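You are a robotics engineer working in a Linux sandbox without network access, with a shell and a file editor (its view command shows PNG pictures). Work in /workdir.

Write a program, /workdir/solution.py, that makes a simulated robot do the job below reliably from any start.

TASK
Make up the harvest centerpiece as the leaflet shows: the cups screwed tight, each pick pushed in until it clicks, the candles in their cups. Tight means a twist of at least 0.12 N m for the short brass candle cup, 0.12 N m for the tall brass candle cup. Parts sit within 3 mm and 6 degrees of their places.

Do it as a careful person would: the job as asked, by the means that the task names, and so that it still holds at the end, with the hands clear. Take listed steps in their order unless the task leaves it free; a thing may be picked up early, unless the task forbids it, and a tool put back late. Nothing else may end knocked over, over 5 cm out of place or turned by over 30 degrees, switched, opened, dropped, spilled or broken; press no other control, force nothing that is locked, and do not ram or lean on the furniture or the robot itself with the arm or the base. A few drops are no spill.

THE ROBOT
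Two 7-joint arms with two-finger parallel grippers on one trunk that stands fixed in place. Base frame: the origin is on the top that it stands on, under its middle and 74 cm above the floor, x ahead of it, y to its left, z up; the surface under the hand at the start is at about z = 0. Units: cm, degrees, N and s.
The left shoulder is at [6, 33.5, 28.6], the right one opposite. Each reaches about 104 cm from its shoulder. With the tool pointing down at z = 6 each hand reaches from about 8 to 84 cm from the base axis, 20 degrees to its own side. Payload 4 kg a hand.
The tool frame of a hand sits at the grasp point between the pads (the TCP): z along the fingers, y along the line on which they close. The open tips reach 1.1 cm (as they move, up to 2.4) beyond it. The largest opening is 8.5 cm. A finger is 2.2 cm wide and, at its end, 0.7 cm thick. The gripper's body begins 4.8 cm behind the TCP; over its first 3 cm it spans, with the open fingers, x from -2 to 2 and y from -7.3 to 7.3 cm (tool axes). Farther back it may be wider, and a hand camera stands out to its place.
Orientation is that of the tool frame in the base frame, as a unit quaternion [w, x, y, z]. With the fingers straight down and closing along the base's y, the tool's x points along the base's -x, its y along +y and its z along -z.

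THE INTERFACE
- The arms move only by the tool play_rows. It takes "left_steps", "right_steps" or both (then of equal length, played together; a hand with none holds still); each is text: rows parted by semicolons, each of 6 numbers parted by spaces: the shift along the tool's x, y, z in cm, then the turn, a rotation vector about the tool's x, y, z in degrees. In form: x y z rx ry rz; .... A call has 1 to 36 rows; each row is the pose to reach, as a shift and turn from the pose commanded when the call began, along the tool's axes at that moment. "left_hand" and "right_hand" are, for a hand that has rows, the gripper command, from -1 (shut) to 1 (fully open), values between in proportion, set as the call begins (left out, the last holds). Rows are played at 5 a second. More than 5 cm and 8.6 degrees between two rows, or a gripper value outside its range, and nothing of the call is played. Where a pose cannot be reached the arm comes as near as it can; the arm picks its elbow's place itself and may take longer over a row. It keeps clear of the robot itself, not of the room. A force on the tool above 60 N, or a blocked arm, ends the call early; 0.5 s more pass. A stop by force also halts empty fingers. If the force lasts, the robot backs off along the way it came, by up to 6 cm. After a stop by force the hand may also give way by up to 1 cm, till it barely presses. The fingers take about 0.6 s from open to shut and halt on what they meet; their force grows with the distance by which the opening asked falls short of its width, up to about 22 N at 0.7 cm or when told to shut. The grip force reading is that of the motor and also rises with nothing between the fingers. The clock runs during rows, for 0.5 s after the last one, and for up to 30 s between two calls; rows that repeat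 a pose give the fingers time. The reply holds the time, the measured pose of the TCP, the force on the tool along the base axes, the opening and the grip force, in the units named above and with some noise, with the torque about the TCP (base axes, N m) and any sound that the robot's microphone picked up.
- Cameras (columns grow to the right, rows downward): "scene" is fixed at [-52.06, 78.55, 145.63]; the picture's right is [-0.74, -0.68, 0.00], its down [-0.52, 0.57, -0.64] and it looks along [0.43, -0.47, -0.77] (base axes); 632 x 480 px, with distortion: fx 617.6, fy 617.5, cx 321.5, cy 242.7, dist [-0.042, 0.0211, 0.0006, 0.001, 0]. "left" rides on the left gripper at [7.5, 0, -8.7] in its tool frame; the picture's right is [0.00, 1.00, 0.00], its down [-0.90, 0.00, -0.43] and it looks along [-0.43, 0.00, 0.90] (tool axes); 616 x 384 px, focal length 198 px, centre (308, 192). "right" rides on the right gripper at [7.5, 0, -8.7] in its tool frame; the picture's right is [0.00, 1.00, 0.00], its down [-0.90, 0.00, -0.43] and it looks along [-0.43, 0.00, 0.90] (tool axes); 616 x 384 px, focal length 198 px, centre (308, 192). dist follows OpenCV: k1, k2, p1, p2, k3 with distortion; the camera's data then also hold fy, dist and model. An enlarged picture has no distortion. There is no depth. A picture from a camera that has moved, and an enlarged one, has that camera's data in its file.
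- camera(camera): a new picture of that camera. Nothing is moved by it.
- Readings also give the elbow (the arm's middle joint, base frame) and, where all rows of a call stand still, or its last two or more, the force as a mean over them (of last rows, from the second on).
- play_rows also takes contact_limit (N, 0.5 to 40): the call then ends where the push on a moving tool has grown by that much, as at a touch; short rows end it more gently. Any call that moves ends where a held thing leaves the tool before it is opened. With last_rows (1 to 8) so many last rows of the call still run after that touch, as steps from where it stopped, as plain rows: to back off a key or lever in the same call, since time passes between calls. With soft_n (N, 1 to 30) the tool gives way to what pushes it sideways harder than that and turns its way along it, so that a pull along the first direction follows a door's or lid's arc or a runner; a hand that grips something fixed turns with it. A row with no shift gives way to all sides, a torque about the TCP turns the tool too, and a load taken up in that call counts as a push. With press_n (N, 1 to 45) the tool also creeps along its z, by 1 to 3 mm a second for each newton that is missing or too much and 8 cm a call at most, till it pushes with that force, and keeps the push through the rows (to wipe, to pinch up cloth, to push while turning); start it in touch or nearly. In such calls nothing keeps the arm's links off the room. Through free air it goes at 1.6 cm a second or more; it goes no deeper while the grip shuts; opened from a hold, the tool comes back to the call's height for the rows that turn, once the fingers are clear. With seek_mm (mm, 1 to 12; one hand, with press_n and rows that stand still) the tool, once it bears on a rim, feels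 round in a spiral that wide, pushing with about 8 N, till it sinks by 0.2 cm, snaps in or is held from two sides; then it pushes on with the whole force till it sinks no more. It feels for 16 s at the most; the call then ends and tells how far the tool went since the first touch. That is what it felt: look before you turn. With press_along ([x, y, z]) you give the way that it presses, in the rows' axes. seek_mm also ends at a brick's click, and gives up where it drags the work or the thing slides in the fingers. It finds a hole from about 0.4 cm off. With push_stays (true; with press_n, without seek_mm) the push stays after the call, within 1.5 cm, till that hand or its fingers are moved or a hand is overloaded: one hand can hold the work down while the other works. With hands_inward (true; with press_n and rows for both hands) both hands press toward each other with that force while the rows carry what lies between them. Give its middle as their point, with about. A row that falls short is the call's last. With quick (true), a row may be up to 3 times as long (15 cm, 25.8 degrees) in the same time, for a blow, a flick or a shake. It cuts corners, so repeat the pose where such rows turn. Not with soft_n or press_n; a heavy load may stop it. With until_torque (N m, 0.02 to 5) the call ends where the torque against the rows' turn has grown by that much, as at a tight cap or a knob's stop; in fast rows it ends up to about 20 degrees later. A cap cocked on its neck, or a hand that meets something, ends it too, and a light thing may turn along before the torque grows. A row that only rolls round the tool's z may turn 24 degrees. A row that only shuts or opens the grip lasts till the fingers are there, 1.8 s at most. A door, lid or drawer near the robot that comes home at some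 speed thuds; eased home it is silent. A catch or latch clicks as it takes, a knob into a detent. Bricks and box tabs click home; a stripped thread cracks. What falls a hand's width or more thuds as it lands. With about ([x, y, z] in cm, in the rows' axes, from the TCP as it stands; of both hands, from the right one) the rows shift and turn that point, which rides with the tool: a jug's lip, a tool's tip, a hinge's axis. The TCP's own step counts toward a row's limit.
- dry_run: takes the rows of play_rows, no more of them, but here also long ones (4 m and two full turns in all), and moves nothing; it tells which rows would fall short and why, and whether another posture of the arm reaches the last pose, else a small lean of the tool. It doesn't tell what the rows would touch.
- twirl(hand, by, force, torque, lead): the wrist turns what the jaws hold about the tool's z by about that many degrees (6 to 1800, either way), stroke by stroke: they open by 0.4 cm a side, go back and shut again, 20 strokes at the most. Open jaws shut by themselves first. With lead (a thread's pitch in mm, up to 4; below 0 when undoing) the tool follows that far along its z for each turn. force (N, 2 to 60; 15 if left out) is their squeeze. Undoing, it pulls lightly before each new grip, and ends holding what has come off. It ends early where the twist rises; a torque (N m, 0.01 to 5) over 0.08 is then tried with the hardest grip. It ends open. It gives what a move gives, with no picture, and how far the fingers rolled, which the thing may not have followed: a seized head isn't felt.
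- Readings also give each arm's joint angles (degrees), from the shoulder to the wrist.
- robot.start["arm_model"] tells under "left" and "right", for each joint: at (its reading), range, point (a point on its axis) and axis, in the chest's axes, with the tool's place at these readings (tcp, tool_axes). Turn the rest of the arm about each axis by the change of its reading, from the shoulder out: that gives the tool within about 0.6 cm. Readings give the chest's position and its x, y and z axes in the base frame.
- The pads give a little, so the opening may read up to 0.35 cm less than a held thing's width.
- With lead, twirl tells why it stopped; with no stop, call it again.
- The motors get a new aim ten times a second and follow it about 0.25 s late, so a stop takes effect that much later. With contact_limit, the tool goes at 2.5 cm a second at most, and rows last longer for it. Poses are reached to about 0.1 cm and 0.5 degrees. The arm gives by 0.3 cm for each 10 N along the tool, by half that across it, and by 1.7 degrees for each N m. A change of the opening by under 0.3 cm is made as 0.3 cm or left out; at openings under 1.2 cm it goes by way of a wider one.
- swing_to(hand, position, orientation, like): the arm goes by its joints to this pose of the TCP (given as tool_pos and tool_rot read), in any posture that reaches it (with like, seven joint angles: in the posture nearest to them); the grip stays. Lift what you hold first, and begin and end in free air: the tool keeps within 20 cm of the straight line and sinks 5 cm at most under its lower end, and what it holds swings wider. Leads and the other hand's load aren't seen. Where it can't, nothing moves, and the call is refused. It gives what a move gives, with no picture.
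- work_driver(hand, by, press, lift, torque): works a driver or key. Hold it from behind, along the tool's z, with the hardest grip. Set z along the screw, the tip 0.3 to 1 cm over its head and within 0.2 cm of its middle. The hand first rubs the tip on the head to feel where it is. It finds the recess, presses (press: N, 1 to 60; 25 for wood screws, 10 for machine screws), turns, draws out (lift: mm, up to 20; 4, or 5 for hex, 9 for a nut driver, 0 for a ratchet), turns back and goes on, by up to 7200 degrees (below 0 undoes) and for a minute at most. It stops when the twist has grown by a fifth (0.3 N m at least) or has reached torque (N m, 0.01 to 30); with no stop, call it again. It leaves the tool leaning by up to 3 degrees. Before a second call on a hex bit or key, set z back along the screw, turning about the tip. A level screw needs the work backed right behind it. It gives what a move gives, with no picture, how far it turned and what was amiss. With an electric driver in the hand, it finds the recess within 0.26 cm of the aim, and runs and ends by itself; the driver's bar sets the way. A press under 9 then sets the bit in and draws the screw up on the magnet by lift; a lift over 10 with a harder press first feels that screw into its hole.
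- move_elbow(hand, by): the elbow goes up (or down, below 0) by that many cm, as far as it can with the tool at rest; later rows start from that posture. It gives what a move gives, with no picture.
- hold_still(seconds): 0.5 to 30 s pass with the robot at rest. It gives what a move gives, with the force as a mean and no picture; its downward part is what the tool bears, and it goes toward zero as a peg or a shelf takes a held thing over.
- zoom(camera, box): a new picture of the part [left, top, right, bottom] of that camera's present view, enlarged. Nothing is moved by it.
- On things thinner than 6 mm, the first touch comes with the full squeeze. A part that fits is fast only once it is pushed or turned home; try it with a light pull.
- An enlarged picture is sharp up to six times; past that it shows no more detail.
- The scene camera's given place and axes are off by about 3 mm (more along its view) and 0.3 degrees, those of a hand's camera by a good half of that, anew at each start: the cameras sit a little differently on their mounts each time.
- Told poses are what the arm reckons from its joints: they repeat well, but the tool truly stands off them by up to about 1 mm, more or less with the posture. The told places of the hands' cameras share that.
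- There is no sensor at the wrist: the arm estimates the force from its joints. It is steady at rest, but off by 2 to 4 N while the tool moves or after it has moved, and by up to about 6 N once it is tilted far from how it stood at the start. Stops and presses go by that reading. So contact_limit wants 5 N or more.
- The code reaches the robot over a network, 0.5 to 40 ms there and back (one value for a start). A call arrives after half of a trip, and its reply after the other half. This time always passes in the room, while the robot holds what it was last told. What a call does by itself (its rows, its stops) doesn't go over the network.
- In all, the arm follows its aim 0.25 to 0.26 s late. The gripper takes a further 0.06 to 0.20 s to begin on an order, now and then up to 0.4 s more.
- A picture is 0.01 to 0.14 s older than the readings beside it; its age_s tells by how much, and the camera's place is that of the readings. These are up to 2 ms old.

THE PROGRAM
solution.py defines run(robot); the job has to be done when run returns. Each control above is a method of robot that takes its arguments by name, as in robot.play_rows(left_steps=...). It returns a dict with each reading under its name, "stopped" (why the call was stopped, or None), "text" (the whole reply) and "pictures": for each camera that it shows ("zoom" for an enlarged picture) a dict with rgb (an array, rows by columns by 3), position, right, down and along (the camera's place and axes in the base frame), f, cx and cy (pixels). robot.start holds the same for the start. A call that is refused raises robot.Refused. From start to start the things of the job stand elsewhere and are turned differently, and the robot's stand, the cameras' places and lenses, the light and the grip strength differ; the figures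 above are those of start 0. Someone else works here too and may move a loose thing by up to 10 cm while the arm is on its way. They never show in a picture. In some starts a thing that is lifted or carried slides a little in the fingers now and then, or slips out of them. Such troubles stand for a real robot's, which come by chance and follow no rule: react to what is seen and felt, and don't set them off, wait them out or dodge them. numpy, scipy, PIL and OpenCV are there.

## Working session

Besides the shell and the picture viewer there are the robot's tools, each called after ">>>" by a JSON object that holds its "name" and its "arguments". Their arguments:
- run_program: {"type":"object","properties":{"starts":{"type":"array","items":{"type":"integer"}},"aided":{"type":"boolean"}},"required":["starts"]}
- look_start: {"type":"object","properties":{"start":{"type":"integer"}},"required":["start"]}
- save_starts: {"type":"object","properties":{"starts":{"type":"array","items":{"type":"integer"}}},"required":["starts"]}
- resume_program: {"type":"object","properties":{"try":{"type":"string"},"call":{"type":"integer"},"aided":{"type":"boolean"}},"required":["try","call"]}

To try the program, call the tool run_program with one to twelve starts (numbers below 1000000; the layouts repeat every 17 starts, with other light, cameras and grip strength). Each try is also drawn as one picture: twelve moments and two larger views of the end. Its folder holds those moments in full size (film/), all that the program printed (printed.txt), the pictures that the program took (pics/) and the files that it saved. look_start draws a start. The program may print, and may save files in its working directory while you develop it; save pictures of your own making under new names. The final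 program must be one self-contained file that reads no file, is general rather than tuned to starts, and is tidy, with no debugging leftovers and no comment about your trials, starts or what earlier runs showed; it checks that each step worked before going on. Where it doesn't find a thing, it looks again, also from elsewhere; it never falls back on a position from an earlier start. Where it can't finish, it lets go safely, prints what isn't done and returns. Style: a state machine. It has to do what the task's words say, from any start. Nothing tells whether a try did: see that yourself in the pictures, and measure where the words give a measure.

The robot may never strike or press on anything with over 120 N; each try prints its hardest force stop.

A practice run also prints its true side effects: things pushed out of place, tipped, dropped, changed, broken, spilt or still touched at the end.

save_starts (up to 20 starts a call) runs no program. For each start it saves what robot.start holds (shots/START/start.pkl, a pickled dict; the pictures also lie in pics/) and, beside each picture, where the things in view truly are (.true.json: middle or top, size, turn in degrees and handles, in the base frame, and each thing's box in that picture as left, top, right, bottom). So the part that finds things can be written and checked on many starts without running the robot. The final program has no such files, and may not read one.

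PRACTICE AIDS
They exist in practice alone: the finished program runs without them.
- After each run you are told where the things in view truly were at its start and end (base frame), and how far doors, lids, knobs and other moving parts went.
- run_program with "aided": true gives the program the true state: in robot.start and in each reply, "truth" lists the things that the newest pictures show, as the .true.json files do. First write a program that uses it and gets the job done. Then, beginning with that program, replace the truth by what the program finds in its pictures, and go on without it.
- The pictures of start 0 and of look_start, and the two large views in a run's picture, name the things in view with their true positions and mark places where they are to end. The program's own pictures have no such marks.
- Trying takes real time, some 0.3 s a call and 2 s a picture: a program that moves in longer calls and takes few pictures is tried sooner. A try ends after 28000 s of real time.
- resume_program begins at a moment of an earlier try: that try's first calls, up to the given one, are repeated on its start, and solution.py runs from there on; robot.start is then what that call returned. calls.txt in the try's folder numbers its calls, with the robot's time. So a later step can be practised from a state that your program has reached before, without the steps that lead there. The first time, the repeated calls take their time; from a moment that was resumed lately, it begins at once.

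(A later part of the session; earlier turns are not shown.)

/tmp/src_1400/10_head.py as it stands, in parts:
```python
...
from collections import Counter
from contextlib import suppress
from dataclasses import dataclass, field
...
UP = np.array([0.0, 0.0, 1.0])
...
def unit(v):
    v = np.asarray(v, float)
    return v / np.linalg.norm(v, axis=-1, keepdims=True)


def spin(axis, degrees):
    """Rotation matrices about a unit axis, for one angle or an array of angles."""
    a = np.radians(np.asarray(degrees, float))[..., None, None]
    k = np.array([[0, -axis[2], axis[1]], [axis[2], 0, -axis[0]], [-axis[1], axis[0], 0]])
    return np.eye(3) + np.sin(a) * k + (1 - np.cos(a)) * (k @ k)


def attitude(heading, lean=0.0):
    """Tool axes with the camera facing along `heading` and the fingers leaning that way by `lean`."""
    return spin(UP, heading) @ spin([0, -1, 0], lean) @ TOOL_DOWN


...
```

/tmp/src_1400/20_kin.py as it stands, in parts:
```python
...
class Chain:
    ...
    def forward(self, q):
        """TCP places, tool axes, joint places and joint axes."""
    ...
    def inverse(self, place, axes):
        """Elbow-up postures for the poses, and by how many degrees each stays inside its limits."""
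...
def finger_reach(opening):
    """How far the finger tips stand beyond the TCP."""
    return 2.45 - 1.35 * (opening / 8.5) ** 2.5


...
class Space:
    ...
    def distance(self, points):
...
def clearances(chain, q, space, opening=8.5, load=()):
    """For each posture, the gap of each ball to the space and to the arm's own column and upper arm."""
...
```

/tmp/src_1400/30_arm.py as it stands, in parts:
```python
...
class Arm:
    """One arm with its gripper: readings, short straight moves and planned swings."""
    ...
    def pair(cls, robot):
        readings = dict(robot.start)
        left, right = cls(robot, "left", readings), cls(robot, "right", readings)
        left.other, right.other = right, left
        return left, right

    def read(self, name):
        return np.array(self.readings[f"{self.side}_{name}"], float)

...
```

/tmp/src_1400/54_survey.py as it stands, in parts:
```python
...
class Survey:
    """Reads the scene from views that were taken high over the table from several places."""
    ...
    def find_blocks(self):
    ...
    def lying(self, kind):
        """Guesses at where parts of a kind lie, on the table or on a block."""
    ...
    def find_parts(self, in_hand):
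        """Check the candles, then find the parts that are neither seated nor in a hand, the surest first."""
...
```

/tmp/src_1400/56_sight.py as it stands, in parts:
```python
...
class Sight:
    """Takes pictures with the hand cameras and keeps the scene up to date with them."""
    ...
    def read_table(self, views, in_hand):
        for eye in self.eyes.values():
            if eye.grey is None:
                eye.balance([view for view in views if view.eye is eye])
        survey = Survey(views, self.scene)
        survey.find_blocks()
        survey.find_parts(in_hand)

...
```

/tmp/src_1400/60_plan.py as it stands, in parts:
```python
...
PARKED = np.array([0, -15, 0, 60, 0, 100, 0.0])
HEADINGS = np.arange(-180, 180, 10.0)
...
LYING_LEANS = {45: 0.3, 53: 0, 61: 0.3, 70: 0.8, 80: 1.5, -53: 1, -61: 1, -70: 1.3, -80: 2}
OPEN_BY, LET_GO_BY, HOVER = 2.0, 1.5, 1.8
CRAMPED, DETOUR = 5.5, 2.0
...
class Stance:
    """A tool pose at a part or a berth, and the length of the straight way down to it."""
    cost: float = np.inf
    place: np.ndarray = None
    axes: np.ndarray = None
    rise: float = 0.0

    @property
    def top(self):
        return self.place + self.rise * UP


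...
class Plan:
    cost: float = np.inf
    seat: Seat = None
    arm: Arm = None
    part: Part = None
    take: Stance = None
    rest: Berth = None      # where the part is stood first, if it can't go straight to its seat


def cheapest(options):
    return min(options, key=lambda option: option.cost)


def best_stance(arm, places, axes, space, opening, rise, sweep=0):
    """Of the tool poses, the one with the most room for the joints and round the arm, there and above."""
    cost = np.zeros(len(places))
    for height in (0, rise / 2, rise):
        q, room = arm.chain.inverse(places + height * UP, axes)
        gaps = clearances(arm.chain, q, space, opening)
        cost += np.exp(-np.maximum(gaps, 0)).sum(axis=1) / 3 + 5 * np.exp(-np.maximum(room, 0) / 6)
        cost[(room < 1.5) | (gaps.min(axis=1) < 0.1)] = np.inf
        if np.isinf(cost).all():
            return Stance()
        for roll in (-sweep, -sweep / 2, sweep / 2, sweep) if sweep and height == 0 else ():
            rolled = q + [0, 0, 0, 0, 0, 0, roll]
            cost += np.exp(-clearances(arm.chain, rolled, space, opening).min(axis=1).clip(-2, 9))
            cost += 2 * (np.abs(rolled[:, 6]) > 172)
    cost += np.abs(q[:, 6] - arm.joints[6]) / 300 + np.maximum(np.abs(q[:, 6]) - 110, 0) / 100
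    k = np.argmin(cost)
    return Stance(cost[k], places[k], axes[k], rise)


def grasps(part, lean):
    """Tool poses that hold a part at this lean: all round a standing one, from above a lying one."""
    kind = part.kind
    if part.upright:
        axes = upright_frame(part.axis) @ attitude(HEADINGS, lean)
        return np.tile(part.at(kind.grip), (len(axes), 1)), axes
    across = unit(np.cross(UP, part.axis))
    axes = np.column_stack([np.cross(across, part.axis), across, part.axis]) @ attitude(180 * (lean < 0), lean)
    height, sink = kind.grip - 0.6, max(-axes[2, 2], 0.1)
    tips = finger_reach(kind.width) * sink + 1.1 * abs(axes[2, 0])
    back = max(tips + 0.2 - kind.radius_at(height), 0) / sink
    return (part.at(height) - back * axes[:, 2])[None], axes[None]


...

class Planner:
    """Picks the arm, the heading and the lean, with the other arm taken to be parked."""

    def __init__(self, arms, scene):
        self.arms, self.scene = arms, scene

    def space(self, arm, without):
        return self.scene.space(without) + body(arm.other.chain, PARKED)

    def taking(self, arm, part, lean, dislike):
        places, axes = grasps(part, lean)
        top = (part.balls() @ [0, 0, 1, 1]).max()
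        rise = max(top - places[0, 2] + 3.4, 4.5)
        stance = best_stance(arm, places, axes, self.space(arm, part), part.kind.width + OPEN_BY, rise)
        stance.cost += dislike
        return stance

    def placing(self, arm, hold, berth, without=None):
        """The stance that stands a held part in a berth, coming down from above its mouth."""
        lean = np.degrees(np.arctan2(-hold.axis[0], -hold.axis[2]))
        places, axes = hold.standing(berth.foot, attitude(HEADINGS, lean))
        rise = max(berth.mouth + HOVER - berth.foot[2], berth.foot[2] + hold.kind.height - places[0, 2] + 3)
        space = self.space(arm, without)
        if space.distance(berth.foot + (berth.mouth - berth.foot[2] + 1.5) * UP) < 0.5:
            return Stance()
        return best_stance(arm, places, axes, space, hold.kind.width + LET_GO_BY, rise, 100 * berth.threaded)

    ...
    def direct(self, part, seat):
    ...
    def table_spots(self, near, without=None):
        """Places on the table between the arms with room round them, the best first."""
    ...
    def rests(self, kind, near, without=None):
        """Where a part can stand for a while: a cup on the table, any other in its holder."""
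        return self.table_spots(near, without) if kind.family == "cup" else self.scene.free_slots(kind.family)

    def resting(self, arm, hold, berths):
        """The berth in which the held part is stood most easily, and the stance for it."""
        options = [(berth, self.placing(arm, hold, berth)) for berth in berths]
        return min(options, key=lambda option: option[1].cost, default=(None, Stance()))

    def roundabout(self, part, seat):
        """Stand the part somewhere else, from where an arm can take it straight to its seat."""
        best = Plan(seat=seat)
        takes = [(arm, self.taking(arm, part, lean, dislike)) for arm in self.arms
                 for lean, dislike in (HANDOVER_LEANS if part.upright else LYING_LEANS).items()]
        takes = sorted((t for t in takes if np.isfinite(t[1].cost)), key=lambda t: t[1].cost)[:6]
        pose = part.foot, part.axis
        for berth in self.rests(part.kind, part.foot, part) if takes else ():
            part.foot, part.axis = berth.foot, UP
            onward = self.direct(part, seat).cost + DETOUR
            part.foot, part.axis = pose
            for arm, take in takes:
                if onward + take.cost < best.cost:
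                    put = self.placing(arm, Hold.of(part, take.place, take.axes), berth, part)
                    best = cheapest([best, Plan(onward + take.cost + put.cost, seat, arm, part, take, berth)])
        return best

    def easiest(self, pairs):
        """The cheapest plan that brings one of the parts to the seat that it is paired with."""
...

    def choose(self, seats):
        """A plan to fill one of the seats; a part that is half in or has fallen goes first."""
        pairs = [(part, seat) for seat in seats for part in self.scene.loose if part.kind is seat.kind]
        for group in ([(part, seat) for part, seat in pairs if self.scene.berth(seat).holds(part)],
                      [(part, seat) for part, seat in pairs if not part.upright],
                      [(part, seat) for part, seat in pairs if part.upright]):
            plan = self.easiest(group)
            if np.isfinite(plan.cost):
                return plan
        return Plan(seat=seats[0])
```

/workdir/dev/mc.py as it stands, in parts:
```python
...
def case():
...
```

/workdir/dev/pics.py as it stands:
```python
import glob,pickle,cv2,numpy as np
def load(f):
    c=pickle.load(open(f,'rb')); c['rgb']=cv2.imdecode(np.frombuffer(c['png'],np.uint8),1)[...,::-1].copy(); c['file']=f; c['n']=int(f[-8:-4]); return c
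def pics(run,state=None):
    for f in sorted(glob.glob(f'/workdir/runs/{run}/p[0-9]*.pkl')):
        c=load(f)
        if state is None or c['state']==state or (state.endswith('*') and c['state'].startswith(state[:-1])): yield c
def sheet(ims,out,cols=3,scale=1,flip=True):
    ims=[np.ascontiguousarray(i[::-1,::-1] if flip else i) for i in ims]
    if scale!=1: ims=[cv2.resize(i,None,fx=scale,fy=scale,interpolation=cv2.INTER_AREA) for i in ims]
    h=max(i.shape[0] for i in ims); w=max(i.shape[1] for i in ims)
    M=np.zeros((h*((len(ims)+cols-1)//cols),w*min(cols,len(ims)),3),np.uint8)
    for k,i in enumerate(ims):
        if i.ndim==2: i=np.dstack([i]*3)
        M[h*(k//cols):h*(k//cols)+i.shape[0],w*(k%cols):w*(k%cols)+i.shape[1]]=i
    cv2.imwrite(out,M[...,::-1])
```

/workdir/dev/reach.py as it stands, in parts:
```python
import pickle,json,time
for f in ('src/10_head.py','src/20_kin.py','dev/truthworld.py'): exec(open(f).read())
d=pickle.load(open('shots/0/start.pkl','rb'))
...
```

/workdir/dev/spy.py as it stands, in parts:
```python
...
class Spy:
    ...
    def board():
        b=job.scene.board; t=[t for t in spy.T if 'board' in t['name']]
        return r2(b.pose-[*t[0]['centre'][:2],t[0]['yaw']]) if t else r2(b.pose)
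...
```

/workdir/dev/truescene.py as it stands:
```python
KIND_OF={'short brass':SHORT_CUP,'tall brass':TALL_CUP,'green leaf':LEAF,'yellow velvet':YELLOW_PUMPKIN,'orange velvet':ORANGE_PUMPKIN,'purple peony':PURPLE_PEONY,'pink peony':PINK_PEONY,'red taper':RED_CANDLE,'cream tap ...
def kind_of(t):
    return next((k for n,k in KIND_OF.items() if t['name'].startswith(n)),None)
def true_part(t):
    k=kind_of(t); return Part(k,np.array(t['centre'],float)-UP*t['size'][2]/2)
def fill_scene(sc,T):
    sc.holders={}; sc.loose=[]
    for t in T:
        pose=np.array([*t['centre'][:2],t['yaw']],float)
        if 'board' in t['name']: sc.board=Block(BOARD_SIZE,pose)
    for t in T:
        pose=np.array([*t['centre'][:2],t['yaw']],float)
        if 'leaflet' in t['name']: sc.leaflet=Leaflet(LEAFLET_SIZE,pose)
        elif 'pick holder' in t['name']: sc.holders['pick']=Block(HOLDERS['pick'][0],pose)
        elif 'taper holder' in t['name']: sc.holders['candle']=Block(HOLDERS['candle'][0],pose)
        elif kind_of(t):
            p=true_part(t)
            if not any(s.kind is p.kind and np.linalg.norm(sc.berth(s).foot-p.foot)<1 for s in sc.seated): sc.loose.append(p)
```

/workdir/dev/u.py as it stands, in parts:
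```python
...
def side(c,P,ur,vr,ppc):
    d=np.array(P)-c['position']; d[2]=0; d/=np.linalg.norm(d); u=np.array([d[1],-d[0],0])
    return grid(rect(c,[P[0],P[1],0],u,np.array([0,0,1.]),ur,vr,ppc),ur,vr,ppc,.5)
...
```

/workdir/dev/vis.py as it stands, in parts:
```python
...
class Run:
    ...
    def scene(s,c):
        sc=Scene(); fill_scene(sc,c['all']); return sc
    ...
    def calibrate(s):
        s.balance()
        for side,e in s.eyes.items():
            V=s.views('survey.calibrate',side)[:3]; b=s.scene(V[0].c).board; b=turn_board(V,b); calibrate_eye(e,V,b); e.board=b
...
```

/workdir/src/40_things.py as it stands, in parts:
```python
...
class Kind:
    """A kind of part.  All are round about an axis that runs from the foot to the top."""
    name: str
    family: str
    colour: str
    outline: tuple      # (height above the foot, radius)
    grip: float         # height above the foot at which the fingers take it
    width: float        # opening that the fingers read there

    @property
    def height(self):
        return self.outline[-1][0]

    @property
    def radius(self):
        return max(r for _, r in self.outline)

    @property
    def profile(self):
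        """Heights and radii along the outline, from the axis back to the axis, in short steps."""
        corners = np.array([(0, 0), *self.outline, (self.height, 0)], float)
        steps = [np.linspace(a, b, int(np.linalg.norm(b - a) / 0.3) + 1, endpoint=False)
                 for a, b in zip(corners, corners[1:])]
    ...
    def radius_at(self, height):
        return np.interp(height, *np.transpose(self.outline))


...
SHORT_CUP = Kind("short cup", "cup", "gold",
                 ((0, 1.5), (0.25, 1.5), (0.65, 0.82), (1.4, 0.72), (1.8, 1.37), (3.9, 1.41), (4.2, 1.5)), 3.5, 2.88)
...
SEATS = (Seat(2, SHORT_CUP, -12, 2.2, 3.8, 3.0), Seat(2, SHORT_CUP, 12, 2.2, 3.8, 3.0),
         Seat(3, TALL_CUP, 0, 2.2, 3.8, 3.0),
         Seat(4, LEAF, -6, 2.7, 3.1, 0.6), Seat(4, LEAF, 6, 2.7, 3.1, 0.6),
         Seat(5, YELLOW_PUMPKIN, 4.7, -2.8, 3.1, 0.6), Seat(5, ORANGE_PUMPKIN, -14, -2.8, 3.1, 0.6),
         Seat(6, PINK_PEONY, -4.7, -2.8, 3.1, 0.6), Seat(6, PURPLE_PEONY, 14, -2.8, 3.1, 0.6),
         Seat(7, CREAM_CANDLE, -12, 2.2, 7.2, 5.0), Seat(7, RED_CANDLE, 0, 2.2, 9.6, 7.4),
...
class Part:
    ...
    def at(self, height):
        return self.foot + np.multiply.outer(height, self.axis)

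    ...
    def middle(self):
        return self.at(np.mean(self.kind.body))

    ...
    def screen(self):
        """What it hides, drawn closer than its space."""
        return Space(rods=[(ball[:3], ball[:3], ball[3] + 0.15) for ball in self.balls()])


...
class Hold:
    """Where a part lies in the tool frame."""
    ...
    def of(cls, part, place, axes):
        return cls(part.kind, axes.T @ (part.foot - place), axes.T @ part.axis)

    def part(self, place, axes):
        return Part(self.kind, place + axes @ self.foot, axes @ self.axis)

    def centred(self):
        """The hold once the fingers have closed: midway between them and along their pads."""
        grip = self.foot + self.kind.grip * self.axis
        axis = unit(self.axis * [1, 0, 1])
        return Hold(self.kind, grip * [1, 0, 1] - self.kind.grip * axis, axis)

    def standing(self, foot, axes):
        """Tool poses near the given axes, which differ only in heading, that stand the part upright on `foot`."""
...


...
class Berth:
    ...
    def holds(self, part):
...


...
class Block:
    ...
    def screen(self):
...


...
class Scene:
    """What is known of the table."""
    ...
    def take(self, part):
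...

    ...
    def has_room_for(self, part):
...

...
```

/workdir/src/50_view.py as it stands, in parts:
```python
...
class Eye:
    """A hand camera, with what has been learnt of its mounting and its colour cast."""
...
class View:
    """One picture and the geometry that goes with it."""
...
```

>>> {"name": "run_program", "arguments": {"starts": [60], "aided": true}}

```text
start 60: the program ran to its end; ended at 1074 s after 428 calls; force stops 0; side effects: none; picture: runs/022_start60/film.png
truly, at the start (base frame, cm): centerpiece board middle [23.2, 18.3, 1.9], turned -81.0 degrees; cream taper candle middle [23.4, -13.8, 7.4], turned -70.0 degrees; red taper candle middle [25.3, -19.0, 7.4], turned -70.0 degrees; cream taper candle middle [21.5, -8.5, 7.4], turned -70.0 degrees; short brass candle cup middle [10.8, 7.3, 2.1], turned -70.0 degrees; tall brass candle cup middle [4.3, -8.6, 3.3], turned -104.0 degrees; short brass candle cup middle [11.9, -12.5, 2.1], turned -105.0 degrees; orange velvet pumpkin pick middle [27.0, 48.8, 4.3], turned -97.0 degrees; pink peony pick middle [21.1, 56.4, 4.0], turned -97.0 degrees; yellow velvet pumpkin pick middle [27.9, 55.5, 4.3], turned -97.0 degrees; purple peony pick middle [20.3, 49.6, 4.0], turned -97.0 degrees; green leaf pick middle [34.6, 54.7, 5.2], turned -97.0 degrees; green leaf pick middle [33.8, 47.9, 5.2], turned -97.0 degrees; centerpiece leaflet middle [50.3, 10.2, 13.3], turned -75.0 degrees; taper holder middle [23.4, -13.8, 1.3], turned -70.0 degrees; pick holder middle [27.4, 52.1, 1.4], turned -97.0 degrees
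truly, at the end (base frame, cm): centerpiece board middle [23.2, 18.5, 1.9], turned -81.0 degrees; cream taper candle middle [23.4, 30.7, 12.4], turned -132.0 degrees; red taper candle middle [25.4, 18.9, 14.8], turned -41.0 degrees; cream taper candle middle [27.3, 7.0, 12.4], turned -51.0 degrees; short brass candle cup middle [23.5, 30.6, 5.1], turned -77.0 degrees; tall brass candle cup middle [25.4, 18.8, 6.3], turned -31.0 degrees; short brass candle cup middle [27.3, 7.0, 5.1], turned -34.0 degrees; orange velvet pumpkin pick middle [18.2, 31.8, 4.5], turned -48.0 degrees; pink peony pick middle [19.7, 22.6, 4.2], turned -127.0 degrees; yellow velvet pumpkin pick middle [21.2, 13.4, 4.5], turned -97.0 degrees; purple peony pick middle [22.7, 4.2, 4.2], turned 62.0 degrees; green leaf pick middle [26.9, 13.0, 5.4], turned 154.0 degrees; green leaf pick middle [24.9, 24.8, 5.4], turned -158.0 degrees
the centerpiece is done
calls 428 cpu 50 troubles 0
```

```bash
cd /workdir; cp /tmp/final_021.py solution.py; cat dev/vis.py; grep -a "VIS read_table\|VIS calibrate" runs/022_start60/log.txt | cut -c1-700; cat runs/021_start60/pics/115_zoom.json
```

```text
"""Offline harness: views from saved pictures."""
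import sys,glob,time; sys.path.insert(0,'/workdir/dev')
for f in sorted(glob.glob('/workdir/src/[1-7]*.py'))+['/workdir/dev/truescene.py']: exec(compile(open(f).read(),f,'exec'))
from pics import *
class Run:
    def __init__(s,name):
        s.name=name; s.P=[c for c in pics(name) if c['side']!='scene']; c=s.P[0]
        s.start=dict(c['readings'],pictures={k:dict(f=198.2,rgb=c['rgb']) for k in('left','right')}); s.rd=dict(s.start)
        s.arms=Arm.pair(s); s.rd=s.arms[0].readings; s.eyes={a.side:Eye(a) for a in s.arms}
    def view(s,c):
        s.rd.update(c['readings']); v=View(c,s.eyes[c['side']]); v.c=c; v.tool=(v.eye.arm.place,v.eye.arm.axes); return v
    def views(s,state,side=None): return [s.view(c) for c in s.P if c['state'] in(state,state+'.overview',state+'.board_view') and side in(None,c['side'])]
    def scene(s,c):
        sc=Scene(); fill_scene(sc,c['all']); return sc
    def balance(s):
        for side,e in s.eyes.items():
            g=plane(np.arange(0,45,1.5),np.arange(-40,60,1.5))
            e.grey=np.median(np.concatenate([v.sample(v.chroma,g)[v.sees(g)] for v in s.views('survey',side)[:4]]),axis=0)
    def calibrate(s):
        s.balance()
        for side,e in s.eyes.items():
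            V=s.views('survey.calibrate',side)[:3]; b=s.scene(V[0].c).board; b=turn_board(V,b); calibrate_eye(e,V,b); e.board=b
def runs(pat='0[1-9][0-9]_*'): return [r.split('/')[-1] for r in sorted(glob.glob('/workdir/runs/'+pat)) if len(glob.glob(r+'/p[0-9]*.pkl'))>10]
def u8(v): return np.clip(v.rgb,0,255).astype(np.uint8).copy()
def dots(im,px,col=(0,255,255),r=0):
    for p in np.reshape(px,(-1,2)):
        if abs(p).max()<3000: cv2.circle(im,(int(round(p[0])),int(round(p[1]))),r,col,-1)
    return im
def rays(v,px): return unit(np.concatenate([(px-v.centre)/v.f,np.ones(px.shape[:-1]+(1,))],-1))@v.axes.T
KINDS={k.name:k for k in KIND_OF.values()}
def truth_of(v,kind,near):
    c=[t for t in v.c['truth'] or [] if kind_of(t) is kind]
    return min(c,key=lambda t:np.linalg.norm(t['centre']-near)) if c else None
def crop(v,part,size=300,up=3,draw=True,col=(0,255,255)):
    """enlarged crop round a part with its contour"""
    s,e,o=contour(part,v.place); a,b=v.project(s),v.project(e); lo,hi=a.min(0),a.max(0); mid=(lo+hi)/2; k=min(size*.9/max(hi-lo),6)
    M=np.array([[k,0,size/2-k*mid[0]],[0,k,size/2-k*mid[1]]]); im=cv2.warpAffine(np.uint8(255*(v.rgb/255)**.7),M,(size,size),flags=cv2.INTER_CUBIC)
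    if draw:
        for p in ((a+b)/2-mid)*k+size/2: cv2.circle(im,tuple(np.int32(np.rint(p))),0,col,-1)
        for p in (a-mid)*k+size/2: cv2.circle(im,tuple(np.int32(np.rint(p))),0,col,-1)
    return im
VIS read_table [-0.2, 0.2, -0.43] 0 [('orange pumpkin', [26.92, 49.04, 4.25]), ('yellow pumpkin', [27.61, 55.75, 4.25]), ('purple peony', [19.84, 49.97, 4.0]), ('pink peony', [20.62, 56.83, 4.0]), ('leaf pick', [34.27, 54.79, 5.2]), ('leaf pick', [33.51, 48.04, 5.2]), ('red candle', [25.0, -18.83, 7.4]), ('tall cup', [3.86, -8.21, 3.3]), ('short cup', [11.62, -12.26, 2.1]), ('cream candle', [21.28, -8.18, 7.4]), ('cream candle', [23.33, -13.28, 7.4]), ('short cup', [10.49, 7.77, 2.1])]  [[0.51, 0.33], [0.37, 0.15]] t=18.5
VIS calibrate right [-0.02, 0.07, -0.16]  [] t=0.9
VIS calibrate left [-0.07, 0.01, -0.01]  [] t=0.9
VIS read_table [0.02, 0.08, 0.72] 12 []  [] t=3.9
{"position": [31.32, 48.69, 43.7], "right": [-0.175, -0.9846, -0.0036], "down": [-0.8892, 0.1565, 0.4299], "along": [-0.4227, 0.0784, -0.9029], "f": 396.4, "cx": 308.0, "cy": 268.8, "age_s": 0.032}
```

```bash
cd /workdir; cat > dev/finalrun.py <<'E'
"""Views from the pictures of a run of the final build (no logs): FRun(name).views(first,last)"""
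exec(open('/workdir/dev/vis.py').read())
import json,os,re,pickle
cv2.setNumThreads(1)
class FRun:
    def __init__(s,name):
        n=int(re.search(r'start(\d+)',name).group(1)); s.d=f'/workdir/runs/{name}/pics/'
        s.start=pickle.load(open(f'/workdir/shots/{n%17}/start.pkl','rb'))
        s.start['pictures']={k:dict(f=json.load(open(s.d+f'000_{k}.json'))['f'],rgb=s.start['pictures'][k]['rgb']) for k in('left','right')}
        s.arms=Arm.pair(s); s.rd=s.arms[0].readings; s.eyes={a.side:Eye(a) for a in s.arms}
        s.names=sorted(f[:-4] for f in os.listdir(s.d) if f.endswith('.png') and not f.startswith('000'))
    def view(s,name,side,opening=8.5):
        c=json.load(open(s.d+name+'.json')); c['rgb']=cv2.imread(s.d+name+'.png')[...,::-1]
        R=Rotation.from_matrix(np.column_stack([c['right'],c['down'],c['along']])@Eye.AXES.T).as_matrix(); p=c['position']-R@Eye.PLACE
        arm=s.eyes[side].arm
        for a,q in ((arm,arm.chain.inverse(p,R)[0][0]),(arm.other,PARKED)):
            t,r=(x[0] for x in a.chain.forward(q)[:2])
            s.rd.update({a.side+'_joint angles':q,a.side+'_tool_pos':t,a.side+'_tool_rot':np.roll(Rotation.from_matrix(r).as_quat(),1),a.side+'_width':opening})
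        return View(c,s.eyes[side])
    def views(s,first,last,side=None):
        out=[]
        for n in s.names:
            if first<=int(n.split('_')[0])<=last:
                if not n.endswith('zoom'): side=n.split('_')[1]
                out.append(s.view(n,side))
        return out
E
cat > /tmp/r60.py <<'E'
exec(open('/workdir/dev/finalrun.py').read())
R=FRun('021_start60'); sc=Scene(); S=Sight(R.arms,sc); S.eyes={e.arm:e for e in R.eyes.values()}
S.read_table(R.views(7,30),[])
S.calibrate(R.arms[1],R.views(33,41,'right')); S.calibrate(R.arms[0],R.views(48,56,'left'))
print(sc.board.pose); sc.seated=[SEATS[1]]; P=Planner(R.arms,sc)
for a,b in((114,136),(141,161),(166,186)):
    V=R.views(a,b); su=Survey(V,sc); su.find_blocks(); sc.loose=[]
    print('standing',[(round(float(s),2),p.foot.round(1).tolist()) for s,p in su.standing(SHORT_CUP)])
    print('lying',[(round(float(s),2),p.foot.round(1).tolist(),p.axis.round(2).tolist(),sc.has_room_for(p)) for s,p in su.lying(SHORT_CUP)])
    su.find_parts([])
    print([(p.kind.name,p.foot.round(1).tolist(),p.axis.round(2).tolist()) for p in sc.loose if p.kind.family=='cup'])
    pl=P.choose([SEATS[0]]); print('plan',pl.cost,pl.arm and pl.arm.side,pl.rest)
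    for p in sc.loose:
        if p.kind is SHORT_CUP: print({(a.side[0],l):round(float(P.taking(a,p,l,0).cost),1) for a in R.arms for l in LYING_LEANS})
E
OMP_NUM_THREADS=1 timeout 500 python3 /tmp/r60.py
```

```text
[ 23.12923137  18.32161473 -81.03706448]
standing [(0.37, [22.2, 29.0, 3.4]), (0.48, [7.9, 12.4, 0.0]), (0.56, [4.0, -8.4, 0.0]), (0.52, [28.2, 55.0, 0.0])]
lying [(0.89, [8.6, 10.8, 1.8], [-0.54, 0.84, -0.05], np.True_), (0.63, [4.7, -8.4, 0.8], [-0.93, 0.26, -0.26], np.True_), (0.59, [28.1, 57.0, 2.4], [0.11, -0.38, 0.92], np.True_), (0.65, [28.7, 53.5, 6.0], [-0.42, 0.83, -0.36], np.True_), (0.42, [19.6, 23.9, 4.4], [0.44, -0.85, -0.28], np.False_), (0.56, [19.1, 27.3, 1.8], [-0.35, 0.84, 0.41], np.False_), (0.49, [18.8, 34.3, 3.3], [-0.48, -0.88, 0.01], np.True_), (0.51, [20.1, 27.6, 2.8], [-0.63, 0.76, 0.16], np.False_)]
[('tall cup', [4.2, -8.3, 0.0], [0.0, 0.0, 1.0]), ('short cup', [8.6, 10.8, 1.8], [-0.54, 0.84, -0.05])]
plan inf None None
{('l', 45): inf, ('l', 53): inf, ('l', 61): inf, ('l', 70): inf, ('l', 80): inf, ('l', -53): inf, ('l', -61): inf, ('l', -70): inf, ('l', -80): inf, ('r', 45): inf, ('r', 53): inf, ('r', 61): inf, ('r', 70): inf, ('r', 80): 2.7, ('r', -53): inf, ('r', -61): inf, ('r', -70): inf, ('r', -80): 1.3}
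standing [(0.36, [22.3, 29.0, 3.4]), (0.46, [7.9, 12.2, 0.0]), (0.56, [4.0, -8.4, 0.0])]
lying [(0.86, [8.5, 10.8, 1.8], [-0.54, 0.84, -0.04], np.True_), (0.66, [4.4, -8.3, 0.5], [-0.88, -0.34, -0.32], np.True_), (0.56, [27.6, 53.3, 4.6], [-0.16, 0.99, 0.01], np.True_), (0.54, [21.8, 20.8, 4.2], [-0.51, 0.54, -0.67], np.False_), (0.53, [20.3, 27.4, 2.9], [-0.63, 0.76, 0.17], np.False_), (0.37, [20.2, 28.5, 3.2], [0.83, -0.53, -0.19], np.False_), (0.52, [20.3, 27.5, 2.9], [-0.63, 0.76, 0.18], np.False_)]
[('tall cup', [4.2, -8.3, 0.0], [0.0, 0.0, 1.0]), ('short cup', [8.5, 10.8, 1.8], [-0.54, 0.84, -0.04])]
plan inf None None
{('l', 45): inf, ('l', 53): inf, ('l', 61): inf, ('l', 70): inf, ('l', 80): inf, ('l', -53): inf, ('l', -61): inf, ('l', -70): inf, ('l', -80): inf, ('r', 45): inf, ('r', 53): inf, ('r', 61): inf, ('r', 70): inf, ('r', 80): 2.6, ('r', -53): inf, ('r', -61): inf, ('r', -70): inf, ('r', -80): 1.3}
standing [(0.4, [22.1, 29.0, 3.4]), (0.51, [8.3, 12.5, 0.0]), (0.6, [4.2, -8.3, 0.0]), (0.51, [28.3, 55.2, 0.0]), (0.58, [4.0, -8.3, 0.0])]
lying [(0.87, [8.3, 10.9, 1.2], [-0.48, 0.87, 0.11], np.True_), (0.77, [4.7, -8.4, 0.8], [-0.93, -0.09, -0.37], np.True_), (0.68, [28.6, 55.0, 6.7], [-0.15, 0.45, -0.88], np.False_), (0.66, [28.9, 53.8, 7.2], [-0.47, 0.66, -0.58], np.True_), (0.54, [21.7, 20.8, 4.1], [-0.49, 0.54, -0.68], np.False_), (0.53, [21.9, 27.4, 2.9], [-0.83, 0.52, 0.18], np.False_), (0.56, [25.5, 26.5, 3.0], [-0.89, 0.38, -0.24], np.False_), (0.51, [19.2, 27.2, 1.9], [-0.36, 0.86, 0.36], np.False_)]
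[('tall cup', [4.2, -8.3, 0.0], [0.0, 0.0, 1.0]), ('short cup', [8.3, 10.9, 1.2], [-0.48, 0.87, 0.11])]
plan 12.552232963466537 right Berth(foot=array([34., -8.,  0.]), mouth=1.0, play=0.0, threaded=False)
{('l', 45): inf, ('l', 53): inf, ('l', 61): inf, ('l', 70): inf, ('l', 80): inf, ('l', -53): inf, ('l', -61): inf, ('l', -70): inf, ('l', -80): inf, ('r', 45): inf, ('r', 53): inf, ('r', 61): inf, ('r', 70): 3.5, ('r', 80): 2.8, ('r', -53): inf, ('r', -61): inf, ('r', -70): 1.7, ('r', -80): 1.5}
```

```bash
cd /workdir
cat dev/mc.py; cat dev/truescene.py
```

```text
"""mc.py moved|lying seed count"""
import sys; args=sys.argv[1:]; sys.argv=sys.argv[:1]; __name__='x'
exec(open('/workdir/dev/fake.py').read())
rng=np.random.default_rng(int(args[1])); t0=time.time(); res=Counter()
def case():
    n=rng.integers(17); rb=Fake(n); arms=Arm.pair(rb); sc=Scene(); fill_scene(sc,rb.T)
    for a in arms: a.readings[a.side+'_joint angles']=PARKED
    pl=Planner(arms,sc); k=rng.integers(3 if args[0]=='moved' else 12)
    for s in SEATS[:k]:
        sc.take([p for p in sc.loose if p.kind is s.kind][0]); sc.seated.append(s)
    seat=SEATS[k]; part=[p for p in sc.loose if p.kind is seat.kind][-1]; sc.take(part); kind=part.kind
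    sp=sc.space(); sp=Space(sp.rods,sp.boxes)+column(arms[0].chain)+column(arms[1].chain); a,b=part.foot,sc.berth(seat).foot
    for attempt in range(999):
        if attempt==998: return case()
        if args[0]=='moved': p=Part(kind,part.foot+spin(UP,rng.uniform(0,360))@[rng.uniform(5,10),0,0]); gap=1.0
        else:
            c=(a+rng.random()*(b-a)+rng.normal(size=3)*7)*[1,1,0]; tilt=66 if kind.outline is PUMPKIN and rng.random()<.5 else 90
            ax=spin(UP,rng.uniform(0,360))@spin([0,1,0],tilt)@UP; p=Part(kind,c-ax*kind.height/2,ax); p.foot=p.foot-UP*(p.balls()@[0,0,1,-1]).min(); gap=0
        B=p.balls()
        if (sp.distance(B[:,:3])-B[:,3]).min()>gap and p.middle[0]>-4 and p.middle[1]>(-62 if n in(0,10) else -43): break
    sc.loose.append(p); return n,pl,sc,p,seat,(sp.distance(B[:,:3])-B[:,3]).min()
for i in range(int(args[2])):
    n,pl,sc,p,seat,gap=case(); plan=pl.easiest([(p,s) for s in SEATS if s.kind is seat.kind and s not in sc.seated]); ok=np.isfinite(plan.cost); res[p.kind.family,bool(ok)]+=1
    if not ok and args[0]=='lying':
        def can(op,hs,leans):
            for arm in pl.arms:
                for lean in leans:
                    places,axes=grasps(p,lean); places=places+np.outer(hs,p.axis); axes=np.repeat(axes,len(hs),0)
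                    if np.isfinite(best_stance(arm,places,axes,pl.space(arm,p),p.kind.width+op,5).cost): return True
            return False
        hs=[0,-2,-4,-6,-8,1.5] if p.kind.family=='candle' else [0]
        tag='take' if can(2,[0],LYING_LEANS) else 'vert' if can(2,hs,list(LYING_LEANS)+[90,-90,100,-100,115,-115]) else 'narrow' if can(1,hs,list(LYING_LEANS)+[90,-90,100,-100,115,-115]) else 'none'
        res[p.kind.family,tag]+=1
    elif not ok: print(n,p.kind.name,p.middle.round().tolist(),'ax',p.axis.round(1).tolist() if not p.upright else '','gap %.1f'%gap,flush=True)
print(dict(res),'t %.0f'%(time.time()-t0))
KIND_OF={'short brass':SHORT_CUP,'tall brass':TALL_CUP,'green leaf':LEAF,'yellow velvet':YELLOW_PUMPKIN,'orange velvet':ORANGE_PUMPKIN,'purple peony':PURPLE_PEONY,'pink peony':PINK_PEONY,'red taper':RED_CANDLE,'cream taper':CREAM_CANDLE}
def kind_of(t):
    return next((k for n,k in KIND_OF.items() if t['name'].startswith(n)),None)
def true_part(t):
    k=kind_of(t); return Part(k,np.array(t['centre'],float)-UP*t['size'][2]/2)
def fill_scene(sc,T):
    sc.holders={}; sc.loose=[]
    for t in T:
        pose=np.array([*t['centre'][:2],t['yaw']],float)
        if 'board' in t['name']: sc.board=Block(BOARD_SIZE,pose)
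    for t in T:
        pose=np.array([*t['centre'][:2],t['yaw']],float)
        if 'leaflet' in t['name']: sc.leaflet=Leaflet(LEAFLET_SIZE,pose)
        elif 'pick holder' in t['name']: sc.holders['pick']=Block(HOLDERS['pick'][0],pose)
        elif 'taper holder' in t['name']: sc.holders['candle']=Block(HOLDERS['candle'][0],pose)
        elif kind_of(t):
            p=true_part(t)
            if not any(s.kind is p.kind and np.linalg.norm(sc.berth(s).foot-p.foot)<1 for s in sc.seated): sc.loose.append(p)
```

```bash
cd /workdir; cat > /tmp/ed1.py <<'E'
def sub(f,a,b):
    s=open(f).read(); assert s.count(a)==1,(f,a,s.count(a)); open(f,'w').write(s.replace(a,b))
P='src/60_plan.py'; J='src/80_job.py'; T='src/40_things.py'
sub(T,'''    def part(self, place, axes):
        return Part(self.kind, place''','''    @property
    def lean(self):
        return np.degrees(np.arctan2(-self.axis[0], -self.axis[2]))

    def part(self, place, axes):
        return Part(self.kind, place''')
sub(P,'''OPEN_BY, LET_GO_BY, HOVER''','''AWKWARD_LEANS = {90: 0, 75: 0.2, -75: 0.2, 60: 0.6, -60: 0.6}
OPEN_BY, LET_GO_BY, HOVER''')
sub(P,'''    """A tool pose at a part or a berth, and the length of the straight way down to it."""
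''','''    """A tool pose at a part or a berth, the length of the straight way down to it, and the opening that fits."""
''')
sub(P,'''    rise: float = 0.0

''','''    rise: float = 0.0
    opening: float = 0.0

''')
sub(P,'''can't go straight to its seat

''','''can't go straight to its seat
    shove: np.ndarray = None    # how the part is pushed first, if the fingers don't get round it

''')
sub(P,'''    rest: Berth = None      # where''','''    rest: Berth = None          # where''')
sub(P,'''    return Stance(cost[k], places[k], axes[k], rise)''','''    return Stance(cost[k], places[k], axes[k], rise, opening)''')
sub(P,'''def grasps(part, lean):
    """Tool poses that hold a part at this lean: all round a standing one, from above a lying one."""
''','''def grasps(part, lean, anywhere):
    """Tool poses that hold a part at this lean: all round a standing one, from above a lying one."""
''')
sub(P,'''    height, sink = kind.grip - 0.6, max(-axes[2, 2], 0.1)
    tips = finger_reach(kind.width) * sink + 1.1 * abs(axes[2, 0])
    back = max(tips + 0.2 - kind.radius_at(height), 0) / sink
    return (part.at(height) - back * axes[:, 2])[None], axes[None]
''','''    heights = np.arange(2, 13, 1.5) if anywhere and kind.family == "candle" else np.array([kind.grip - 0.6])
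    sink = max(-axes[2, 2], 0.1)
    tips = finger_reach(kind.width) * sink + 1.1 * abs(axes[2, 0])
    back = np.maximum(tips + 0.2 - kind.radius_at(heights), 0) / sink
    return part.at(heights) - np.outer(back, axes[:, 2]), np.tile(axes, (len(heights), 1, 1))
''')
sub(P,'''    def taking(self, arm, part, lean, dislike):
        places, axes = grasps(part, lean)
''','''    def taking(self, arm, part, lean, dislike, anywhere=False, open_by=OPEN_BY):
        places, axes = grasps(part, lean, anywhere)
''')
sub(P,'''part.kind.width + OPEN_BY, rise)''','''part.kind.width + open_by, rise)''')
sub(P,'''        lean = np.degrees(np.arctan2(-hold.axis[0], -hold.axis[2]))
        places, axes = hold.standing(berth.foot, attitude(HEADINGS, lean))
''','''        places, axes = hold.standing(berth.foot, attitude(HEADINGS, hold.lean))
''')
sub(P,'''        pose = part.foot, part.axis
        for berth in self.rests(part.kind, part.foot, part) if takes else ():
            part.foot, part.axis = berth.foot, UP
            onward = self.direct(part, seat).cost + DETOUR
            part.foot, part.axis = pose
''','''        for berth in self.rests(part.kind, part.foot, part) if takes else ():
            with imagined(part, berth.foot, UP):
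                onward = self.direct(part, seat).cost + DETOUR
''')
sub(P,'''class Planner:''','''@contextmanager
def imagined(part, foot, axis):
    """Take a part to be somewhere else for a while."""
    pose, part.foot, part.axis = (part.foot, part.axis), foot, axis
    yield
    part.foot, part.axis = pose


class Planner:''')
sub('src/10_head.py','import suppress','import contextmanager, suppress')
sub(P,'''    def choose(self, seats):
        """A plan to fill one of the seats; a part that is half in or has fallen goes first."""
        pairs = [(part, seat) for seat in seats for part in self.scene.loose if part.kind is seat.kind]
        for group in ([(part, seat) for part, seat in pairs if self.scene.berth(seat).holds(part)],
                      [(part, seat) for part, seat in pairs if not part.upright],
                      [(part, seat) for part, seat in pairs if part.upright]):
            plan = self.easiest(group)
            if np.isfinite(plan.cost):
                return plan
        return Plan(seat=seats[0])
''','''    def retrieving(self, part, seat):
        """Take a part that lies awkwardly in any way that there is room for."""
        takes = [(arm, self.taking(arm, part, lean, dislike + OPEN_BY - open_by, True, open_by)) for arm in self.arms
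                 for lean, dislike in AWKWARD_LEANS.items() for open_by in (OPEN_BY, OPEN_BY / 2)]
        return cheapest(Plan(take.cost, seat, arm, part, take) for arm, take in takes)

    def laying(self, arm, hold):
        """The stance that lays a held part on the open table, pointing so that a hand can stand it up."""
        kind, space, options = hold.kind, self.space(arm, None), [Stance()]
        for spot in self.table_spots(arm.place):
            for axes in attitude(HEADINGS[::3], hold.lean - np.copysign(90, hold.lean)):
                axis = axes @ hold.axis
                laid = Part(kind, spot.foot + kind.radius * UP - axis * kind.height / 2, axis)
                if space.distance(laid.balls()[:, :3] + 3 * UP).min() > kind.radius + 2:
                    place = laid.foot - axes @ hold.foot + UP
                    options.append(best_stance(arm, place[None], axes[None], space, kind.width + OPEN_BY, 4))
                    options[-1].cost += min(self.taking(other, laid, 53, 0).cost for other in self.arms)
        return cheapest(options)

    def shoving(self, arm, part, shove):
        """The stance from which shut fingers push a lying part along, low behind it."""
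        way, space = unit(shove), self.space(arm, part)
        low = part.middle * [1, 1, 0] + ((part.balls() @ [0, 0, 1, -1]).min() + 0.6 + finger_reach(0)) * UP
        behind = low - np.outer(np.arange(0, 12, 0.2), way)
        behind = behind[np.argmax(part.screen().distance(behind - 1.2 * UP) > 1.8)]
        heading = np.degrees(np.arctan2(way[1], way[0]))
        axes = np.tile(attitude(heading + np.arange(0, 360, 90)), (3, 1, 1))
        places = behind + np.outer(np.repeat([-0.7, 0, 0.7], 4), np.cross(UP, way))
        clear = np.ones(len(places), bool)
        for share in (0.25, 0.5, 0.75, 1):
            q, room = arm.chain.inverse(places + share * shove, axes)
            clear &= (room > 1.5) & (clearances(arm.chain, q, space, 0).min(axis=1) > 0.1)
        return best_stance(arm, places[clear], axes[clear], space, 0, 6) if clear.any() else Stance()

    def nudging(self, part, seat):
        """The shortest push over the table after which the fingers get round a lying part."""
        balls, space = part.balls(), self.scene.space(part)
        ways = spin(UP, np.arange(0, 360, 45)) @ unit(part.axis * [1, 1, 0])
        for length in (5, 9, 14, 20):
            options = [Plan(seat=seat)]
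            for shove in length * ways:
                gaps = (space.distance(balls[:, :3] + np.linspace(0, 1, 21)[:, None, None] * shove) - balls[:, 3])
                if gaps.min() < min(gaps[0].min(), 0) - 0.4 or (part.middle + shove)[0] < 0:
                    continue
                arm, start = min(((arm, self.shoving(arm, part, shove + 0.7 * unit(shove))) for arm in self.arms),
                                 key=lambda option: option[1].cost)
                if np.isfinite(start.cost):
                    with imagined(part, part.foot + shove, part.axis):
                        cost = start.cost + self.retrieving(part, seat).cost
                    options.append(Plan(cost, seat, arm, part, start, shove=shove + 0.7 * unit(shove)))
            if np.isfinite(cheapest(options).cost):
                break
        return cheapest(options)

    def plans(self, seats):
        """Plans to fill one of the seats, in the order in which they are preferred."""
        pairs = [(part, seat) for seat in seats for part in self.scene.loose if part.kind is seat.kind]
        fallen = [(part, seat) for part, seat in pairs if not part.upright]
        yield self.easiest([(part, seat) for part, seat in pairs if self.scene.berth(seat).holds(part)])
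        yield self.easiest(fallen)
        yield from (self.retrieving(part, seat) for part, seat in fallen)
        yield self.easiest([(part, seat) for part, seat in pairs if part.upright])
        yield from (self.nudging(part, seat) for part, seat in fallen)

    def choose(self, seats):
        return next((plan for plan in self.plans(seats) if np.isfinite(plan.cost)), Plan(seat=seats[0]))
''')
E
python3 /tmp/ed1.py
cat > dev/mc2.py <<'E'
"""mc2.py seed count : full fallback chain for lying parts"""
import sys; a2=sys.argv[1:]; sys.argv=[sys.argv[0],'lying',a2[0],'0']
exec(open('/workdir/dev/mc.py').read().split('for i in range(int(args[2]))')[0])
for i in range(int(a2[1])):
    n,pl,sc,p,seat,gap=case(); seats=[s for s in SEATS if s.kind is seat.kind and s not in sc.seated]; trail=[]; p0=(p.middle.round().tolist(),p.axis.round(1).tolist())
    for step in range(5):
        if np.isfinite(pl.easiest([(p,s) for s in seats]).cost): trail.append('OK'); break
        plan=pl.retrieving(p,seat)
        if np.isfinite(plan.cost):
            sc.loose.remove(p); hold=Hold.of(p,plan.take.place,plan.take.axes).centred(); arm=plan.arm; arm.readings[arm.side+'_tool_pos']=plan.take.top
            if np.isfinite(pl.placing(arm,hold,sc.berth(seat)).cost): trail.append('take-OK'); break
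            b,put=pl.resting(arm,hold,pl.rests(p.kind,arm.place))
            if np.isfinite(put.cost): trail.append('rest'); p=Part(p.kind,b.foot); sc.loose.append(p); continue
            put=pl.laying(arm,hold)
            if np.isinf(put.cost): trail.append('NOBED'); break
            p=hold.part(put.place-UP,put.axes); sc.loose.append(p); trail.append('lay'); continue
        plan=pl.nudging(p,seat)
        if np.isinf(plan.cost): trail.append('STUCK'); break
        trail.append('nudge'); p.foot=p.foot+plan.shove-.7*unit(plan.shove)
    res[' '.join(trail)]+=1
    if 'OK' not in trail[-1]: print(n,p.kind.name,p0,'gap %.1f'%gap,trail,flush=True)
print(dict(res),'t %.0f'%(time.time()-t0))
E
export OMP_NUM_THREADS=1; (timeout 540 python3 dev/mc2.py 1 70 > /tmp/m1.txt 2>&1 &); timeout 540 python3 dev/mc2.py 2 70 > /tmp/m2.txt 2>&1; sleep 15; cat /tmp/m1.txt /tmp/m2.txt
```

```text
8 orange pumpkin ([28.0, 38.0, 2.0], [1.0, -0.2, 0.0]) gap 0.8 ['STUCK']
1 purple peony ([16.0, 28.0, 2.0], [0.7, 0.7, 0.0]) gap 1.5 ['STUCK']
14 yellow pumpkin ([16.0, 29.0, 2.0], [0.6, -0.7, 0.4]) gap 0.2 ['STUCK']
0 purple peony ([6.0, 10.0, 2.0], [-1.0, -0.1, 0.0]) gap 2.8 ['STUCK']
16 short cup ([50.0, -5.0, 1.0], [0.8, 0.5, 0.0]) gap 0.5 ['STUCK']
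11 pink peony ([12.0, 42.0, 2.0], [0.9, 0.4, 0.0]) gap 1.2 ['STUCK']
9 leaf pick ([25.0, 43.0, 2.0], [0.9, 0.4, 0.0]) gap 0.9 ['STUCK']
1 pink peony ([11.0, 50.0, 2.0], [-0.9, -0.5, 0.0]) gap 0.3 ['STUCK']
1 yellow pumpkin ([32.0, 39.0, 2.0], [0.9, -0.1, 0.4]) gap 1.3 ['STUCK']
13 orange pumpkin ([30.0, 43.0, 2.0], [-0.6, -0.7, 0.4]) gap 1.3 ['STUCK']
14 purple peony ([18.0, 41.0, 2.0], [0.3, 1.0, 0.0]) gap 0.8 ['STUCK']
12 leaf pick ([7.0, 21.0, 2.0], [0.1, 1.0, 0.0]) gap 3.7 ['STUCK']
2 short cup ([27.0, 1.0, 1.0], [-0.8, -0.6, 0.0]) gap 0.3 ['STUCK']
13 pink peony ([11.0, 43.0, 2.0], [0.6, -0.8, 0.0]) gap 0.2 ['STUCK']
11 pink peony ([2.0, 54.0, 2.0], [0.3, -0.9, 0.0]) gap 2.6 ['STUCK']
1 yellow pumpkin ([11.0, 41.0, 2.0], [-0.2, -0.9, 0.4]) gap 0.7 ['STUCK']
1 orange pumpkin ([13.0, 41.0, 2.0], [-0.1, 1.0, 0.0]) gap 2.3 ['STUCK']
2 leaf pick ([16.0, 42.0, 2.0], [-1.0, 0.2, 0.0]) gap 2.1 ['STUCK']
1 short cup ([21.0, -6.0, 1.0], [0.5, 0.9, 0.0]) gap 1.9 ['STUCK']
3 pink peony ([6.0, 42.0, 2.0], [-0.3, -1.0, 0.0]) gap 0.6 ['STUCK']
1 pink peony ([14.0, 39.0, 2.0], [0.1, 1.0, 0.0]) gap 1.5 ['STUCK']
{'STUCK': 21, 'OK': 31, 'lay OK': 9, 'nudge OK': 6, 'nudge lay OK': 1, 'take-OK': 2} t 93
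14 leaf pick ([32.0, 39.0, 2.0], [0.9, -0.5, 0.0]) gap 0.3 ['STUCK']
3 yellow pumpkin ([17.0, 30.0, 2.0], [-0.7, -0.7, 0.0]) gap 0.8 ['STUCK']
1 yellow pumpkin ([17.0, 31.0, 2.0], [0.7, 0.7, 0.0]) gap 1.3 ['STUCK']
2 tall cup ([11.0, 22.0, 1.0], [0.5, 0.8, 0.0]) gap 1.7 ['STUCK']
2 yellow pumpkin ([19.0, 43.0, 2.0], [-0.6, 0.7, 0.4]) gap 0.8 ['STUCK']
9 leaf pick ([15.0, 38.0, 2.0], [-1.0, 0.2, 0.0]) gap 1.4 ['STUCK']
7 orange pumpkin ([14.0, 46.0, 2.0], [-0.6, 0.7, 0.4]) gap 1.8 ['STUCK']
9 tall cup ([8.0, -7.0, 1.0], [-1.0, -0.3, 0.0]) gap 3.2 ['STUCK']
12 purple peony ([13.0, 28.0, 2.0], [0.6, 0.8, 0.0]) gap 0.9 ['STUCK']
8 orange pumpkin ([31.0, 37.0, 2.0], [-0.9, 0.4, 0.0]) gap 2.9 ['STUCK']
8 short cup ([6.0, -7.0, 1.0], [-0.8, 0.6, 0.0]) gap 1.6 ['STUCK']
14 pink peony ([20.0, 42.0, 2.0], [-0.8, -0.5, 0.0]) gap 1.2 ['STUCK']
6 yellow pumpkin ([9.0, 47.0, 2.0], [0.9, -0.4, 0.0]) gap 2.2 ['STUCK']
1 orange pumpkin ([21.0, 42.0, 2.0], [-0.8, -0.6, 0.0]) gap 0.3 ['STUCK']
15 leaf pick ([24.0, 40.0, 2.0], [0.9, 0.4, 0.0]) gap 1.2 ['STUCK']
5 orange pumpkin ([27.0, 43.0, 2.0], [0.6, -0.7, 0.4]) gap 0.3 ['STUCK']
9 purple peony ([19.0, 39.0, 2.0], [-0.9, 0.5, 0.0]) gap 0.2 ['STUCK']
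16 yellow pumpkin ([31.0, 38.0, 2.0], [1.0, 0.1, 0.0]) gap 1.3 ['STUCK']
0 short cup ([23.0, -27.0, 1.0], [1.0, -0.1, 0.0]) gap 1.9 ['STUCK']
2 short cup ([6.0, -6.0, 1.0], [0.6, 0.8, 0.0]) gap 1.4 ['STUCK']
{'STUCK': 20, 'OK': 29, 'take-OK': 3, 'nudge OK': 5, 'lay OK': 11, 'nudge lay OK': 2} t 94
```

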